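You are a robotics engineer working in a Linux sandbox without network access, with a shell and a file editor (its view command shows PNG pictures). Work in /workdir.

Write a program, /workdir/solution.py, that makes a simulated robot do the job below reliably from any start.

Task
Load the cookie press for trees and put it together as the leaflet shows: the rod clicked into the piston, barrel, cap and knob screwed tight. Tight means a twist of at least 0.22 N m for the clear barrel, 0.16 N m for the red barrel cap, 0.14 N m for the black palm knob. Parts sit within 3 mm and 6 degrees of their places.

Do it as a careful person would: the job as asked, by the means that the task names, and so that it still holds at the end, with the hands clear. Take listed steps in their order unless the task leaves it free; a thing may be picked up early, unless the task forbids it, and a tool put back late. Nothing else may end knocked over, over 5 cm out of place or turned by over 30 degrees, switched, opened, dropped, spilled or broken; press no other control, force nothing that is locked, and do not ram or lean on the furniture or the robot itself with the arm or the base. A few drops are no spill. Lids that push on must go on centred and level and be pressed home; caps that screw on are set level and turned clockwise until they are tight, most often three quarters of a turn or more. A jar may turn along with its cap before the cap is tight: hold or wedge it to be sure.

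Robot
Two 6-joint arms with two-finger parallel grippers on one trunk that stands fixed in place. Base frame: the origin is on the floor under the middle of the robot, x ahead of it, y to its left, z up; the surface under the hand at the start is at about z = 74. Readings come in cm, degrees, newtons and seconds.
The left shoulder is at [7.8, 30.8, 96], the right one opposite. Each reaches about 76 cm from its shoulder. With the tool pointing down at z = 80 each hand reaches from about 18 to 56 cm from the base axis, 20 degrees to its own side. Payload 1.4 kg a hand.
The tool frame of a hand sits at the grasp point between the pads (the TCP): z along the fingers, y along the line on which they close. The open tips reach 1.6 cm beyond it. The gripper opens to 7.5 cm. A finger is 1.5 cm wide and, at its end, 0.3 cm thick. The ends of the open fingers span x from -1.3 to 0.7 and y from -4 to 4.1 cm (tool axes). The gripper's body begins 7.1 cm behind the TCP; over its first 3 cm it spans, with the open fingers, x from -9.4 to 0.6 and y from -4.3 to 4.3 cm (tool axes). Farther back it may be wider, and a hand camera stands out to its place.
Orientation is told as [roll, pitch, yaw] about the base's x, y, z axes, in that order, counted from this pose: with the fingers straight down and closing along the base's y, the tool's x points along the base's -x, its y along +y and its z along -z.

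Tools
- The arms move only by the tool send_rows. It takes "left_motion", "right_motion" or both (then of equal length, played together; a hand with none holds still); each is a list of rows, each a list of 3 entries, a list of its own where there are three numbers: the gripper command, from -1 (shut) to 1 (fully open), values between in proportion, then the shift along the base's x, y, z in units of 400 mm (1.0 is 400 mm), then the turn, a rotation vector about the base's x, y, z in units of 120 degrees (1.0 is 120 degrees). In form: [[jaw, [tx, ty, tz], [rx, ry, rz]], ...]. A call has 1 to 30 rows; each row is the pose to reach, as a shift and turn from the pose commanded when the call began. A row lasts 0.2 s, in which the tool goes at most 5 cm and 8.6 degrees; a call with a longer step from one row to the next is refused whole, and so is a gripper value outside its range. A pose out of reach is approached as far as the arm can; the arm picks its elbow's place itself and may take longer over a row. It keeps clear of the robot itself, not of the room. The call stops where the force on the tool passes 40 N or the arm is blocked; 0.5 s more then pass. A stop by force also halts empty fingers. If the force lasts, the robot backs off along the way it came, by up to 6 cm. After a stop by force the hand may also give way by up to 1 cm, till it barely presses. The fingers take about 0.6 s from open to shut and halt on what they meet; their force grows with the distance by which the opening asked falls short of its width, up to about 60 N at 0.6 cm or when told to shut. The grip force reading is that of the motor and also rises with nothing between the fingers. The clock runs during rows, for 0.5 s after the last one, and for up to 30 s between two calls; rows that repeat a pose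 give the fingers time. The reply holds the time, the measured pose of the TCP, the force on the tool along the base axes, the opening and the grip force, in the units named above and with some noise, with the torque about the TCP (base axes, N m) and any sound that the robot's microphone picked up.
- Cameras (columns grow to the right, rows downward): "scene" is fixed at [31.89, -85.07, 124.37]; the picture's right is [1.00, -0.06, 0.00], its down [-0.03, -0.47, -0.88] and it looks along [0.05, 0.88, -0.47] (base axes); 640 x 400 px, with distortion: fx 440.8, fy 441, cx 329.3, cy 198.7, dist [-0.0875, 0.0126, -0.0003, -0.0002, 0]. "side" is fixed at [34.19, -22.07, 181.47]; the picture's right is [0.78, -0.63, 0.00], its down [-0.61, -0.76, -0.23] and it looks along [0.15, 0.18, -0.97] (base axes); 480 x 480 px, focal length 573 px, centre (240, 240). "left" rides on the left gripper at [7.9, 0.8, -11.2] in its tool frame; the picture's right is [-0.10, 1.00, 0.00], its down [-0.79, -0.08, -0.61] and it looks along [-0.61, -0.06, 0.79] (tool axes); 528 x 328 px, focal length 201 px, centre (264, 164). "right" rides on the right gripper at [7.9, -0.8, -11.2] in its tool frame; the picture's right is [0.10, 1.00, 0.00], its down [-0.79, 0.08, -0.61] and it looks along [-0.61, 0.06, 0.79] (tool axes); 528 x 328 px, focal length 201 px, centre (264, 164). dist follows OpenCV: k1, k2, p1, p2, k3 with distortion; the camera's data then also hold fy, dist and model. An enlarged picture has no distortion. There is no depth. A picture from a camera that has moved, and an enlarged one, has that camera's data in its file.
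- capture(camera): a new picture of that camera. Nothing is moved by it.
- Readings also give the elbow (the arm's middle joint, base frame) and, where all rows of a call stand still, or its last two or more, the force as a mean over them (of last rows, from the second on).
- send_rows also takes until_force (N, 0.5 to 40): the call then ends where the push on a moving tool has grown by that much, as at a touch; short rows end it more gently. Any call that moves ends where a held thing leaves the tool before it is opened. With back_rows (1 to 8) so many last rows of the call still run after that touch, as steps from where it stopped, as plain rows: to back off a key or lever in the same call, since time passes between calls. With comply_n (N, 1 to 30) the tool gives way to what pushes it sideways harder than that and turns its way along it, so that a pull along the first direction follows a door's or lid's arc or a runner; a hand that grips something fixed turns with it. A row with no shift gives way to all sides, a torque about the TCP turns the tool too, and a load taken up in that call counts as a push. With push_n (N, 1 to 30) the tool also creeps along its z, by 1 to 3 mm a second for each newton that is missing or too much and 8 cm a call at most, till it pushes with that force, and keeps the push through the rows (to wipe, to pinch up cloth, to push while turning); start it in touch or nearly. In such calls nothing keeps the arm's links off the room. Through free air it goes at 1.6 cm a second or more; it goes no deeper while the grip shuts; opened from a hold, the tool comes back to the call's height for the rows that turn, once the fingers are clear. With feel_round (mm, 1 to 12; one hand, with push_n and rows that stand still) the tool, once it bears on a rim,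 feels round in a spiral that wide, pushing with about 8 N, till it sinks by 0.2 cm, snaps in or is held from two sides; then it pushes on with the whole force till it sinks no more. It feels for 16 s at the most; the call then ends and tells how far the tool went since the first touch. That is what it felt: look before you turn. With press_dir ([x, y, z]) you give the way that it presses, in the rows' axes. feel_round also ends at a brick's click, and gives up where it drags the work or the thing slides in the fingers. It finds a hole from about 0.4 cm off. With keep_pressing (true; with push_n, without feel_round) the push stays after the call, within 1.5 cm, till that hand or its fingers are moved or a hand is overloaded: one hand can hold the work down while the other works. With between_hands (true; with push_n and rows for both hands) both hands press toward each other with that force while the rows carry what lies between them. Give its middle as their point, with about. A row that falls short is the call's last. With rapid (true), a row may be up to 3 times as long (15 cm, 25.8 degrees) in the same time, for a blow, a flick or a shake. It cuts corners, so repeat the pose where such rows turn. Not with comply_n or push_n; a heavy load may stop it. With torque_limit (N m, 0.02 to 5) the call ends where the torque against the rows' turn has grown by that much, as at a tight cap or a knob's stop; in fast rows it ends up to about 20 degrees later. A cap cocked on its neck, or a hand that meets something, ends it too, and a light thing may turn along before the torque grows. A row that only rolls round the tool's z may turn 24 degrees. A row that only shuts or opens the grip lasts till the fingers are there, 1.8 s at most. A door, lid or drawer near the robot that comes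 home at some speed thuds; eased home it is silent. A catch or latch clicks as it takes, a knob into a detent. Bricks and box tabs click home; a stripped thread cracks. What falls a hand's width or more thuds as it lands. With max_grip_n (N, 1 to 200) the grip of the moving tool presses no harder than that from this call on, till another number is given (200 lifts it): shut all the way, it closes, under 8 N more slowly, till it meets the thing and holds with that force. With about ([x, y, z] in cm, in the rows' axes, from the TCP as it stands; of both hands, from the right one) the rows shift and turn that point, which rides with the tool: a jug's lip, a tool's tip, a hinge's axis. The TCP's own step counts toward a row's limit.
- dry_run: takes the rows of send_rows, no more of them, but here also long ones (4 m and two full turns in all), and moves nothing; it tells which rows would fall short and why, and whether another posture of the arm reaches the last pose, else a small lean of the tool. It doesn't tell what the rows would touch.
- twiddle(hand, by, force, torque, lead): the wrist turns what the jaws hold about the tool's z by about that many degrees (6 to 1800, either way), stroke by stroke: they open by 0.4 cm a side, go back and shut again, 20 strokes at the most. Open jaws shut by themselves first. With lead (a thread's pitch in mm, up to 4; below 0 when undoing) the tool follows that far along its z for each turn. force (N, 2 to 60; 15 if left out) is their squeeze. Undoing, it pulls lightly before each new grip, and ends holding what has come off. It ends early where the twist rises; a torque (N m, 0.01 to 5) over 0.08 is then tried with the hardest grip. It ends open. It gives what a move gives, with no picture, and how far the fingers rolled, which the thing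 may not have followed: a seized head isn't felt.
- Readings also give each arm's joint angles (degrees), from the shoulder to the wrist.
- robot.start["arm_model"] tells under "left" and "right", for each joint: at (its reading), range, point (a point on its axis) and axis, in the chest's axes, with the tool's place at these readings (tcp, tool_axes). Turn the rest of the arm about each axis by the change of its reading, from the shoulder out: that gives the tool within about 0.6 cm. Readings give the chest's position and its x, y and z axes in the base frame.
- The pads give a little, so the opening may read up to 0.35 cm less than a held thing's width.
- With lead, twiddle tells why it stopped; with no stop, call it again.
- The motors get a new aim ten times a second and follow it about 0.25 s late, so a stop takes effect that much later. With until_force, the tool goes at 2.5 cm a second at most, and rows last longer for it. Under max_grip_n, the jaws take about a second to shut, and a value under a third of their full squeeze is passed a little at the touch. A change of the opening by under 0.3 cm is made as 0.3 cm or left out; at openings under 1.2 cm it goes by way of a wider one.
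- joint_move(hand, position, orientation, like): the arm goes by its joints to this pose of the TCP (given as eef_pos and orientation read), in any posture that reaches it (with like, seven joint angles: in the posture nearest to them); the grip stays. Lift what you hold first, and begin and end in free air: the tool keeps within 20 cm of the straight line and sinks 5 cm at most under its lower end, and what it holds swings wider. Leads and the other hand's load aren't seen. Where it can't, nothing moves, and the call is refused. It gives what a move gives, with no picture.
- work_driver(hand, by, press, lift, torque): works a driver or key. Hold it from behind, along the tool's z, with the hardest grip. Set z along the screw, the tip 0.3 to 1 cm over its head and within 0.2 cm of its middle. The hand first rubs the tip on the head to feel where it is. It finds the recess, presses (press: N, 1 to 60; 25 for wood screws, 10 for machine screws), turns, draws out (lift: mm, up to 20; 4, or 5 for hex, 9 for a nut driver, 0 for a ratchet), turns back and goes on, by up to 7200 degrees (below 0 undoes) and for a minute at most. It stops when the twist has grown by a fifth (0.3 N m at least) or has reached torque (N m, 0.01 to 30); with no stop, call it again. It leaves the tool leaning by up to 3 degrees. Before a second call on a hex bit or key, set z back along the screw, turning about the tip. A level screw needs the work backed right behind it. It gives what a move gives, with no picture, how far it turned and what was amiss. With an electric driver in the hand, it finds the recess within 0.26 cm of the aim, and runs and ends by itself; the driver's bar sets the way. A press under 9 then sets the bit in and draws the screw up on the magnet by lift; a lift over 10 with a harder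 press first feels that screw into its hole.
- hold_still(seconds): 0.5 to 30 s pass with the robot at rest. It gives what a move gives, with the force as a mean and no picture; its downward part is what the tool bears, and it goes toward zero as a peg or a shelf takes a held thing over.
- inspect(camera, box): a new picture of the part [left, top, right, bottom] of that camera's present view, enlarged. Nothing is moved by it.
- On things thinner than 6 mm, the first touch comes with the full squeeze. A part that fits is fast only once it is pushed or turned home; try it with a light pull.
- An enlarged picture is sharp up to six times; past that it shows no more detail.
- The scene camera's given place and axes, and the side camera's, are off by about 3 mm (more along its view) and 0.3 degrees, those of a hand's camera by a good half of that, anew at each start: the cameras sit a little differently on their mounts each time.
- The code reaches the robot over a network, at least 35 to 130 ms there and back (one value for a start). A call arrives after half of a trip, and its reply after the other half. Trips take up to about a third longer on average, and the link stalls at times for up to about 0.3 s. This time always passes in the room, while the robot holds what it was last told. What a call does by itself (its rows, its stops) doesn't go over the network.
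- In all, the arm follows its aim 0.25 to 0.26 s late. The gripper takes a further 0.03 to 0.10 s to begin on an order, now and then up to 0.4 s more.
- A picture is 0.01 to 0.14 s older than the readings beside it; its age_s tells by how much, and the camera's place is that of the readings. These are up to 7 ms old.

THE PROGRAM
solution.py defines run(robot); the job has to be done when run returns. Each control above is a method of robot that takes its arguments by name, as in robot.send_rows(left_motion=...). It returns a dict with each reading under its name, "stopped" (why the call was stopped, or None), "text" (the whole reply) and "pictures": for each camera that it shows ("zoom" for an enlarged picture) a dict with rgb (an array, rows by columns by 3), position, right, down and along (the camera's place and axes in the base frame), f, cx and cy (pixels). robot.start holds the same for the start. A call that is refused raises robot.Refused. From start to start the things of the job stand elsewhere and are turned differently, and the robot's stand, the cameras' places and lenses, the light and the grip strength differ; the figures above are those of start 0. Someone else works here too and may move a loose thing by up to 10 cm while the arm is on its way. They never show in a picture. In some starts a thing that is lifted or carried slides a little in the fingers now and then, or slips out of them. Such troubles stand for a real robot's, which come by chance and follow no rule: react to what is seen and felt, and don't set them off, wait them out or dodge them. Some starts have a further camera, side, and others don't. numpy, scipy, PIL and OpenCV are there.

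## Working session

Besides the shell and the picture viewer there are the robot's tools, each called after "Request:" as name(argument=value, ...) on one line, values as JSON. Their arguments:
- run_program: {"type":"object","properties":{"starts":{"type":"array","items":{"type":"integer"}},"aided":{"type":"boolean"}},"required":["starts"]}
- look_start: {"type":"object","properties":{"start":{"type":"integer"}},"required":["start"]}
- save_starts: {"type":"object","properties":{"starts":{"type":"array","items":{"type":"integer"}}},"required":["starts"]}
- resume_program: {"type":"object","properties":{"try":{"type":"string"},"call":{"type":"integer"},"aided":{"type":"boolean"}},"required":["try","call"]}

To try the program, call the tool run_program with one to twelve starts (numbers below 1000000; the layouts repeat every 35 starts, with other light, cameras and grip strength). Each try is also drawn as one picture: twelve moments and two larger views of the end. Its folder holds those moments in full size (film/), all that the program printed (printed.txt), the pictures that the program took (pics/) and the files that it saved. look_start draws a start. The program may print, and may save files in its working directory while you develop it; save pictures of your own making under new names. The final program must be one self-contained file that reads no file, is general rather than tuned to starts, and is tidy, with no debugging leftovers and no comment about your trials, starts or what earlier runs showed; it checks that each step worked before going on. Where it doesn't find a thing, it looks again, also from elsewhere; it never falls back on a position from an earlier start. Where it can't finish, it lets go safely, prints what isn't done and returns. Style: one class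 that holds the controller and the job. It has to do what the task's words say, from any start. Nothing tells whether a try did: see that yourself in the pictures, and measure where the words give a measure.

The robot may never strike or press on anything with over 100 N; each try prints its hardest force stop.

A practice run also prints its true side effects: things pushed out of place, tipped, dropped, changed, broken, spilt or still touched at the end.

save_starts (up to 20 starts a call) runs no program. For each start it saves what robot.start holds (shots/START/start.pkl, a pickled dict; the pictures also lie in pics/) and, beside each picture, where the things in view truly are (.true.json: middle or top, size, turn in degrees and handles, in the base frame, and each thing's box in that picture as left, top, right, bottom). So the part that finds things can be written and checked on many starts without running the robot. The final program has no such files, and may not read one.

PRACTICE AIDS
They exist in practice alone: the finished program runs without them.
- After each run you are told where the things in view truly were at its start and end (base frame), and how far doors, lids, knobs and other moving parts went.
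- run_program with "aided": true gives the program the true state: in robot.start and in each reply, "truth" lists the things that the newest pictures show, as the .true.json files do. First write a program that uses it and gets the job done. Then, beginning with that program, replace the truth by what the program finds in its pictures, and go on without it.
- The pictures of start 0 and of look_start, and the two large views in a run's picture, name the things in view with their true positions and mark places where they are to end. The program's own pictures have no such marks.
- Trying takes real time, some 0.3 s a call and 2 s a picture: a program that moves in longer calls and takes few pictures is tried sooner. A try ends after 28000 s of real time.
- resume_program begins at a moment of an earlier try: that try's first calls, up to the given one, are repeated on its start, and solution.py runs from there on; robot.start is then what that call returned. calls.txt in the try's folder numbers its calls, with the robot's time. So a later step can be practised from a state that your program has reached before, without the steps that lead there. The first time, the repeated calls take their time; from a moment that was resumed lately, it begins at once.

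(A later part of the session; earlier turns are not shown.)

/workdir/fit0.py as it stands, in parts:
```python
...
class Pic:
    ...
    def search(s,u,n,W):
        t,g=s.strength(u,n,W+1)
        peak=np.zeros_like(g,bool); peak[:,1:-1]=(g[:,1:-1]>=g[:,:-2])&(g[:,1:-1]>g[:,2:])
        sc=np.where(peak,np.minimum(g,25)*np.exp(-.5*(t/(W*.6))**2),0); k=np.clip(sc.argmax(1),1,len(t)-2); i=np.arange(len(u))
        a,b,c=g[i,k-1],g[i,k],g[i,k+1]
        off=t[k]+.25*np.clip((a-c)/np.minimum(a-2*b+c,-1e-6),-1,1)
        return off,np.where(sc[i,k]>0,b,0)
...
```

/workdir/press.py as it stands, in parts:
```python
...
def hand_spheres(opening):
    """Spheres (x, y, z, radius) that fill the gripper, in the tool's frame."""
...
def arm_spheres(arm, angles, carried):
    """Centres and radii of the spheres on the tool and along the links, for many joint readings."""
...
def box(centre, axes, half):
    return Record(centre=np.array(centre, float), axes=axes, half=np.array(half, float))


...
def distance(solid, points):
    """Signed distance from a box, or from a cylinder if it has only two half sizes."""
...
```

```bash
cd /workdir; cat src/p2_fit.py; cat t11.py; cat ev lg
```

```text
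# ---------------------------------------------------------------- pictures

# Ranges of hue in degrees, saturation and brightness.
TINTS = {
    "table": ((200, 232), (0.16, 0.7), (0.14, 0.7)),
    "red": ((-14, 9), (0.55, 1), (0.12, 1)),
    "orange": ((8, 29), (0.62, 1), (0.12, 1)),
    "yellow": ((32, 58), (0.68, 1), (0.45, 1)),
    "wood": ((24, 50), (0.3, 0.8), (0.15, 0.85)),
    "tan": ((28, 60), (0.2, 0.7), (0.25, 1)),
    "green": ((90, 185), (0.25, 1), (0.03, 1)),
    "pink": ((-50, -5), (0.2, 0.62), (0.35, 1)),
    "white": ((-90, 270), (0, 0.22), (0.33, 1)),
    "black": ((-90, 270), (0, 1), (0, 0.17)),
    "steel": ((-90, 270), (0, 1), (0, 1)),
    "clear": ((150, 228), (0.04, 0.5), (0.2, 1)),
}


def tinted(colours, tint):
    low, high = np.array(TINTS[tint], np.float32).T
    return ((colours >= low) & (colours <= high)).all(-1)


def as_view(picture):
    """A picture freed of distortion, with its colours, and in tones with even noise."""
    rgb, f = np.asarray(picture["rgb"], np.uint8), picture["f"]
    centre = np.array([picture["cx"], picture["cy"]]) - 0.5
    distortion = np.array(picture.get("dist", np.zeros(5)), float)
    if distortion.any():
        rgb = cv2.undistort(rgb, np.array([[f, 0, centre[0]], [0, f, centre[1]], UP]), distortion)
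    axes = np.stack([picture["right"], picture["down"], picture["along"]], 1)
    colours = cv2.cvtColor(cv2.GaussianBlur(rgb.astype(np.float32) / 255, (0, 0), 0.8), cv2.COLOR_RGB2HSV)
    colours[..., 0] = (colours[..., 0] + 90) % 360 - 90
    return Record(rgb=rgb, f=f, centre=centre, size=np.array(rgb.shape[1::-1]), bulge=distortion[0],
                  pose=(np.array(picture["position"], float), turn(turn_vector(axes))), colours=colours,
                  tone=cv2.GaussianBlur(16 * np.sqrt(rgb.astype(np.float32) + 8), (0, 0), 0.8))


def project(view, points):
    local = (points - view.pose[0]) @ view.pose[1]
    return view.centre + view.f * local[..., :2] / np.maximum(local[..., 2:], 0.1)


def framed(view, points, border=3):
    pixels = project(view, points)
    return ((pixels > border) & (pixels < view.size - 1 - border)).all(-1)


def sample(image, pixels):
    """An image's values at the pixels, or at its border for those beyond it."""
    column, row = (np.clip(pixels[..., k] + 0.5, 0, image.shape[1 - k] - 1).astype(int) for k in (0, 1))
    return image[row, column]


# ---------------------------------------------------------------- fitting outlines to pictures

def nudged(pose, motion):
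    return pose[0] + motion[:3], turn(motion[3:6]) @ pose[1]


def visible_outline(view, shape, pose, hidden, count):
    """About so many outline points in the body's frame, less those that can't be seen."""
    points, tangents = outline(shape, (view.pose[0] - pose[0]) @ pose[1], shape.girth / count)
    world = points @ pose[1].T + pose[0]
    seen = framed(view, world) & ~hidden(world)
    return Record(points=points[seen], tangents=tangents[seen], share=seen.sum() / max(len(seen), 1), tint=shape.tint,
                  inner=0.8 * points[seen] + 0.1 * shape.height * UP)


def edge_model(view, edges, pose):
    """Pixels and normals of outline points, and their motion as the body shifts, turns, swells."""
    arms = edges.points @ pose[1].T
    local = (arms + pose[0] - view.pose[0]) @ view.pose[1]
    depth, axes = np.maximum(local[:, 2:], 0.1), view.pose[1].T
    slope = (axes[:2] - (local[:, :2] / depth)[..., None] * axes[2]) * (view.f / depth)[..., None]
    outward = unit(edges.points * [1, 1, 0]) @ pose[1].T
    direction = unit(dot(slope, (edges.tangents @ pose[1].T)[:, None]))
    return Record(pixels=view.centre + view.f * local[:, :2] / depth,
                  normals=direction[:, ::-1] * [1, -1],
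                  inner=project(view, edges.inner @ pose[1].T + pose[0]),
                  motion=np.concatenate([slope, np.cross(arms[:, None], slope),
                                         slope @ outward[..., None]], 2))


def nearest_edges(view, pixels, normals, reach):
    """Offset along each normal to the likeliest edge, and the contrast of that edge."""
    offsets = np.arange(-reach - 1.5, reach + 1.6, 0.5)
    profile = 0
    for side in (-1.5, 0, 1.5):
        at = (pixels + side * normals[:, ::-1] * [1, -1])[:, None] + offsets[:, None] * normals[:, None]
        profile = profile + cv2.remap(view.tone, at.astype(np.float32), None, cv2.INTER_LINEAR,
                                      borderMode=cv2.BORDER_REPLICATE) / 3
    slope = np.linalg.norm(profile[:, 2:] - profile[:, :-2], axis=2)
    before, here, after, offsets = slope[:, :-2], slope[:, 1:-1], slope[:, 2:], offsets[2:-2]
    merit = ((here >= before) & (here > after)) * np.minimum(here, 25)
    best = np.arange(len(pixels)), (merit * np.exp(-1.4 * (offsets / reach) ** 2)).argmax(1)
    bend = np.minimum(before[best] - 2 * here[best] + after[best], -1e-6)
    return offsets[best[1]] + 0.25 * np.clip((before[best] - after[best]) / bend, -1, 1), merit[best]


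def edge_maps(view, blur):
    """How strongly an edge runs near each second pixel, for eight directions of its normal."""
    gx, gy = (cv2.Sobel(view.tone, cv2.CV_32F, *order) / 8 for order in ((1, 0), (0, 1)))
    xx, xy, yy = (cv2.pyrDown(dot(a, b)) for a, b in ((gx, gx), (gx, gy), (gy, gy)))
    maps = []
    for c, s in heading(np.arange(8) * np.pi / 8)[:, :2].astype(np.float32):
        strength = np.sqrt(np.clip(c * c * xx + 2 * c * s * xy + s * s * yy, 0, 64)) / 8
        maps.append(cv2.GaussianBlur(strength, (0, 0), blur / 2) * max(1, blur / 3))
    return np.pad(maps - 0.8 * np.mean(maps, 0), ((0, 0), (1, 1), (1, 1)))


def likely_motions(view, model, tint, prior):
    """A few distinct small motions under which the outline lies near edges round its tint."""
    root = np.linalg.cholesky(prior)
    motion = model.motion[..., :6] @ root
    spread = np.sqrt((motion ** 2).sum((1, 2)).mean())
    if spread < 1.5:
        return [np.zeros(6)]
    random = np.random.default_rng(0)
    maps, matches = edge_maps(view, np.clip(spread / 8, 1.2, 6)), tinted(view.colours, tint)
    bins = np.round(np.arctan2(*model.normals.T[::-1]) * 8 / np.pi).astype(int) % 8
    draws = 1.4 * random.standard_normal((2500, 6))
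    for scatter in (0.4, 0.2, None):
        moves = np.tensordot(draws, motion, (1, 2))
        at = np.clip(((model.pixels + moves) / 2 + 1.5).astype(int), 0, np.array(maps.shape[:0:-1]) - 1)
        merit = (120 * maps[bins, at[..., 1], at[..., 0]].mean(1)
                 + 20 * sample(matches, model.inner + moves).mean(1) - dot(draws, draws) / 2)
        draws = draws[np.argsort(-merit)]
        if scatter:
            draws = np.repeat(draws[:60], 20, 0) + scatter * random.standard_normal((1200, 6))
    across, chosen = dot(motion.transpose(2, 0, 1), model.normals), []
    while len(draws) and len(chosen) < 3:
        chosen.append(root @ draws[0])
        draws = draws[((draws - draws[0]) @ across).std(1) > 2]
    return chosen + [np.zeros(6)]


def refine(view, edges, pose, prior, motion):
    """Pulls the outline onto the nearest edges; tells how well it fits and what it measures."""
    firmness = np.diag([0.0] * 6 + [1 / 0.012 ** 2])
    stiffness = firmness + np.pad(np.linalg.inv(prior), (0, 1))
    motion = np.r_[motion, 0]
    for reach in (7, 5, 4, 3, 2.5):
        model = edge_model(view, edges, nudged(pose, motion))
        rows = dot(model.motion.transpose(2, 0, 1), model.normals).T
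        start = model.pixels + model.normals * rows[:, 6:] * motion[6]
        offsets, contrast = nearest_edges(view, start, model.normals, reach)
        values = offsets + rows @ motion
        for _ in range(4):
            misses = values - rows @ motion
            weights = np.clip(contrast / 8, 0, 1) / (1 + (4 * misses / reach) ** 2) * 150 / len(rows)
            info, pull = rows.T @ (rows * weights[:, None]), rows.T @ (weights * values)
            motion = np.linalg.solve(info + stiffness, pull)
    support = np.mean(np.clip((contrast - 1.5) / 3, 0, 1) * np.exp(-(misses / 1.2) ** 2))
    info = info + firmness
    return Record(motion=motion[:6], support=support, surprise=motion @ stiffness @ motion,
                  match=tinted(sample(view.colours, model.inner), edges.tint).mean(), share=edges.share,
                  info=info[:6, :6] - np.outer(info[6, :6], info[6, :6]) / info[6, 6],
                  pull=pull[:6] - info[6, :6] * pull[6] / info[6, 6])


def fit_outline(view, shape, pose, prior, hidden):
    """The best fit of a body near its expected pose, or None if too little of it is in sight."""
    prior = prior + 1e-7 * np.eye(6)
    few = visible_outline(view, shape, pose, hidden, 200)
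    if few.share < 0.3:
        return None
    fits = [refine(view, few, pose, prior, motion)
            for motion in likely_motions(view, edge_model(view, few, pose), shape.tint, prior)]
    motion = max(fits, key=lambda fit: 80 * fit.support + 20 * fit.match - fit.surprise / 2).motion
    many = visible_outline(view, shape, nudged(pose, motion), hidden, 600)
    return refine(view, many, pose, prior, motion) if many.share > 0.3 else None


def missed(results):
    """Whether some look should have shown a thing and none did."""
    return False in results and True not in results


def as_measurement(fit, sight_line):
    """Rows, values and noise by which a fit measures the body's motion against the camera."""
    strength, directions = np.linalg.eigh(fit.info)
    root, directions = np.sqrt(strength[strength > 0.01]), directions.T[strength > 0.01]
    rows = root[:, None] * directions
    floor = np.diag([0.01 ** 2] * 3 + [(0.25 * DEG) ** 2] * 3)
    floor[:3, :3] += np.outer(sight_line, sight_line) * 0.002 ** 2
    return rows, directions @ fit.pull / root, np.eye(len(root)) + rows @ floor @ rows.T



# ---------------------------------------------------------------- searching pictures

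GRID = np.stack(np.meshgrid(np.arange(14.0, 90), np.arange(-70.0, 71), [TABLE_Z], indexing="ij"), -1)[:, :, 0]


def rests(name, fallen):
    """The ways in which a thing may rest: the height of its middle, and how it is turned."""
    shape = SHAPES[name]
    if name == "leaflet":
        return [(13.3, turn(yaw * DEG * UP) @ turn([60 * DEG, 0, 0])) for yaw in range(-170, -9, 5)]
    if name in ("disc", "star", "heart"):
        return [(height, np.eye(3)) for height in (2.35, 0.15)[:1 + fallen]]
    if name == "rack" or name == "rod" and not fallen:
        return []
    ways = [(shape.height / 2, np.eye(3))]
    if name in ("barrel", "dough") or fallen and name in ("rod", "collar"):
        step = 6 if name == "rod" else 15
        ways += [(shape.radius, along(heading(yaw * DEG))) for yaw in range(0, 180, step)]
    return ways


def silhouette(shape, R, sights):
    """Offsets from a thing's middle to points round its silhouette, for many lines of sight."""
    if shape.flat:
        return np.tile(outline(shape, None, shape.girth / 30)[0] @ R.T, (len(sights), 1, 1))
    side = unit(np.cross(sights, R[:, 2]))[:, None]
    forward = np.cross(R[:, 2], side) * np.sign(sights @ R[:, 2])[:, None, None]
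    angles = np.linspace(0, np.pi, 7)[:, None]
    end = shape.radius * (np.cos(angles) * side - np.sin(angles) * forward) + shape.height / 2 * R[:, 2]
    flanks = np.linspace(-0.3, 0.3, 2 + int(shape.height / 3))[:, None] * shape.height * R[:, 2]
    half = np.concatenate([end, shape.radius * side + flanks], 1)
    return np.concatenate([half, -half], 1)


def likeness(view, shape, centres, R):
    """How much the picture looks as if the thing's middle were at each of these places."""
    sights = unit(centres - view.pose[0])
    rim = silhouette(shape, R, sights)
    out = 0.7 * unit(rim - dot(rim, sights[:, None])[..., None] * sights[:, None])
    inside, outside = (sample(view.colours, project(view, centres[:, None] + offsets)) for offsets in
                       (np.concatenate([rim - 0.6 * out, (0.9 if shape.flat else 0.5) * rim], 1), rim + out))
    own, beyond, table = tinted(inside, shape.tint), tinted(outside, shape.tint), tinted(outside, "table")
    if shape.tint in ("clear", "steel"):
        level = np.median(outside[..., 2], axis=1, keepdims=True) + 0.02
        own, beyond = (matches & (stands_out(colours, level, shape.tint))
                       for matches, colours in ((own, inside), (beyond, outside)))
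    ground = (table | tinted(outside, "wood")).mean(1)
    return own.mean(1) - (0.3 if shape.flat else 0.8) * beyond.mean(1) + np.minimum(ground, 0.5)


def stands_out(colours, level, tint):
    """Clear plastic is paler than the table round it, and steel darker, paler or greyer."""
    ratio = colours[..., 2] / level
    if tint == "clear":
        return ratio > 1.13
    return ((ratio < 0.75) | (ratio > 1.4)) & (colours[..., 1] < 0.6) | (colours[..., 1] < 0.2)


def sightings(view, shape, ways, usable):
    """The places of its middle and the turns at which a picture may show the thing, best first."""
    found, chosen = [], []
    cells = (GRID[::2, ::2] if shape.flat else GRID).reshape(-1, 3)
    for height, R in ways:
        centres = cells[framed(view, cells + height * UP, 0)] + height * UP
        merit = likeness(view, shape, centres, R)
        best = np.argsort(-merit)[:min(1500 // len(ways), (merit > 0.9).sum())]
        found += [(merit[k], centres[k], R) for k in best[usable(centres[best])]]
    for _, centre, R in sorted(found, key=lambda sighting: -sighting[0]):
        sight = centre - view.pose[0]
        if all(np.linalg.norm(np.cross(sight, unit(other - view.pose[0]))) > 2.5
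               or abs(R[:, 2] @ turns[:, 2]) < 0.8 for other, turns in chosen):
            chosen.append((centre, R))
        if len(chosen) == 10:
            break
    return chosen


def grazed(centres, radius, points, eye):
    """Which lines from the points to the eye pass through a sphere round one of the centres."""
    rays, offsets = (eye - points)[:, None], centres - points[:, None]
    nearest = np.clip(dot(offsets, rays) / dot(rays, rays), 0, 1)[..., None] * rays
    return (np.linalg.norm(offsets - nearest, axis=2) < radius).any(1)
from dev import *
import collections
out,arms=pickle.load(open('runs/033_start24/probe.pkl','rb'))
why=collections.Counter(); B=[]; F=[]
for hand,A,text,par in out:
    m=re.search(r'\(row (\d+): ([^;]*);',text); why[m[2] if m else text[:40]]+=1
    arm=arms[hand]; arm.error=np.zeros(24)
    c,r=arm_spheres(arm,A,hand_spheres(7.5))
    k=int(m[1])-5 if m else len(A)
    if m and 'body' in m[2] and k>0: B.append((c[k],r,par,hand))
    if k>0: F.append((c[k-1],r,par))
print(why,len(B),len(F))
def gap(b,c,r): return (distance(b,c)-r).min()
for c,r,par,hand in B[:0]:
    d=distance(TORSO,c)-r; j=d.argmin(); print(hand[0],np.round(par),'gap %.1f'%d[j],j,c[j],r[j])
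from scipy.optimize import differential_evolution as de
def mk(v): return box([0,0,(v[2]+v[3])/2],np.eye(3),[v[0],v[1],(v[2]-v[3])/2])
def cost(v):
    b=mk(v); return sum(max(gap(b,c,r)+.5,0) for c,r,*_ in B)+.5*sum(max(-gap(b,c,r),0) for c,r,_ in F)


print('---')
b=mk([14.8,41,89,78])
for c,r,par,hand in B:
    d=distance(b,c)-r; j=d.argmin()
    if d[j]>2.2:
        e=np.hypot(c[:,0],c[:,1])-r; k=e.argmin(); f=np.hypot(c[:-9,0]-6,abs(c[:-9,1])-30)-r[:-9]; m=f.argmin()
        print(hand[0],np.round(par),'gap %.1f'%d[j],j,c[j],'| mast',e[k].round(1),k,c[k],'| foot',f[m].round(1),m,c[m])
#!/bin/bash
# events of runs: ./ev 025
for d in /workdir/runs/$1_*; do echo "== $(basename $d)"; grep -E "^(TROUBLE|CRASH|END|FORGET|REFUSED|SHORT|STALE|STEP${2:-XX})" $d/log.txt | cut -c1-${3:-170} | uniq | head -${4:-14}; done
#!/bin/bash
grep -v " none " $1/log.txt | sed -e 's/ d\[[^]]*\] r\[[^]]*\]//' -e 's/ 0\.[0-9]*s$//' -e 's/the force on the tool changed by as much as was/FORCE/' | cut -c1-${3:-190} | tail -n +${2:-1}
```

```bash
cd /workdir; cp -r src src_032; cat > t12.py <<'EOF'
from dev import *
out,arms=pickle.load(open('runs/033_start24/probe.pkl','rb'))
B=[]; F=[]
for hand,A,text,par in out:
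    m=re.search(r'\(row (\d+): ([^;]*);',text)
    arm=arms[hand]; arm.error=np.zeros(24)
    c,r=arm_spheres(arm,A,hand_spheres(7.5))
    k=int(m[1])-5 if m else len(A)
    if m and 'body' in m[2] and k>0: B.append((c[k],r,par,hand))
    if k>0: F.append((c[k-1],r,par))
print(len(B),len(F), arms['left'].foot)
def gap(v,c,r):
    bar=box([0,0,(v[2]+v[3])/2],np.eye(3),[v[0],v[1],(v[2]-v[3])/2])
    g=(distance(bar,c)-r).min()
    for y in (30,-30): g=min(g,(distance(box([6,y,96],np.eye(3),[v[4],v[5]]),c[:-9])-r[:-9]).min())
    g=min(g,(distance(box([0,0,100],np.eye(3),[v[6],v[7],60]),c)-r).min())
    return g
for v in ([13.5,40,92.5,0,.1,.1,.1,.1],[15,42,89.5,0,6.5,7,6,6],[15.5,43,89.5,77,6.5,7,6,6],[16,43,89.5,77,6.5,7,7,7],[16.5,43,89.5,77,6.5,7,7,7],[17,43,89.5,78,6.5,8,8,8]):
    gb=np.array([gap(v,c,r) for c,r,*_ in B]); gf=np.array([gap(v,c,r) for c,r,*_ in F])
    print(v,'blocked with gap>0.1: %d  >1: %d >2: %d max %.1f'%((gb>.1).sum(),(gb>1).sum(),(gb>2).sum(),gb.max()),'| free with gap<0.1: %d <-1: %d'%((gf<.1).sum(),(gf<-1).sum()))
EOF
python t12.py
```

```text
180 260 [ 6.   30.01 96.01]
[13.5, 40, 92.5, 0, 0.1, 0.1, 0.1, 0.1] blocked with gap>0.1: 105  >1: 80 >2: 51 max 5.0 | free with gap<0.1: 96 <-1: 75
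[15, 42, 89.5, 0, 6.5, 7, 6, 6] blocked with gap>0.1: 69  >1: 23 >2: 0 max 1.9 | free with gap<0.1: 120 <-1: 77
[15.5, 43, 89.5, 77, 6.5, 7, 6, 6] blocked with gap>0.1: 39  >1: 4 >2: 0 max 1.1 | free with gap<0.1: 134 <-1: 83
[16, 43, 89.5, 77, 6.5, 7, 7, 7] blocked with gap>0.1: 17  >1: 0 >2: 0 max 0.6 | free with gap<0.1: 157 <-1: 95
[16.5, 43, 89.5, 77, 6.5, 7, 7, 7] blocked with gap>0.1: 3  >1: 0 >2: 0 max 0.1 | free with gap<0.1: 184 <-1: 101
[17, 43, 89.5, 78, 6.5, 8, 8, 8] blocked with gap>0.1: 0  >1: 0 >2: 0 max -0.1 | free with gap<0.1: 214 <-1: 125
```

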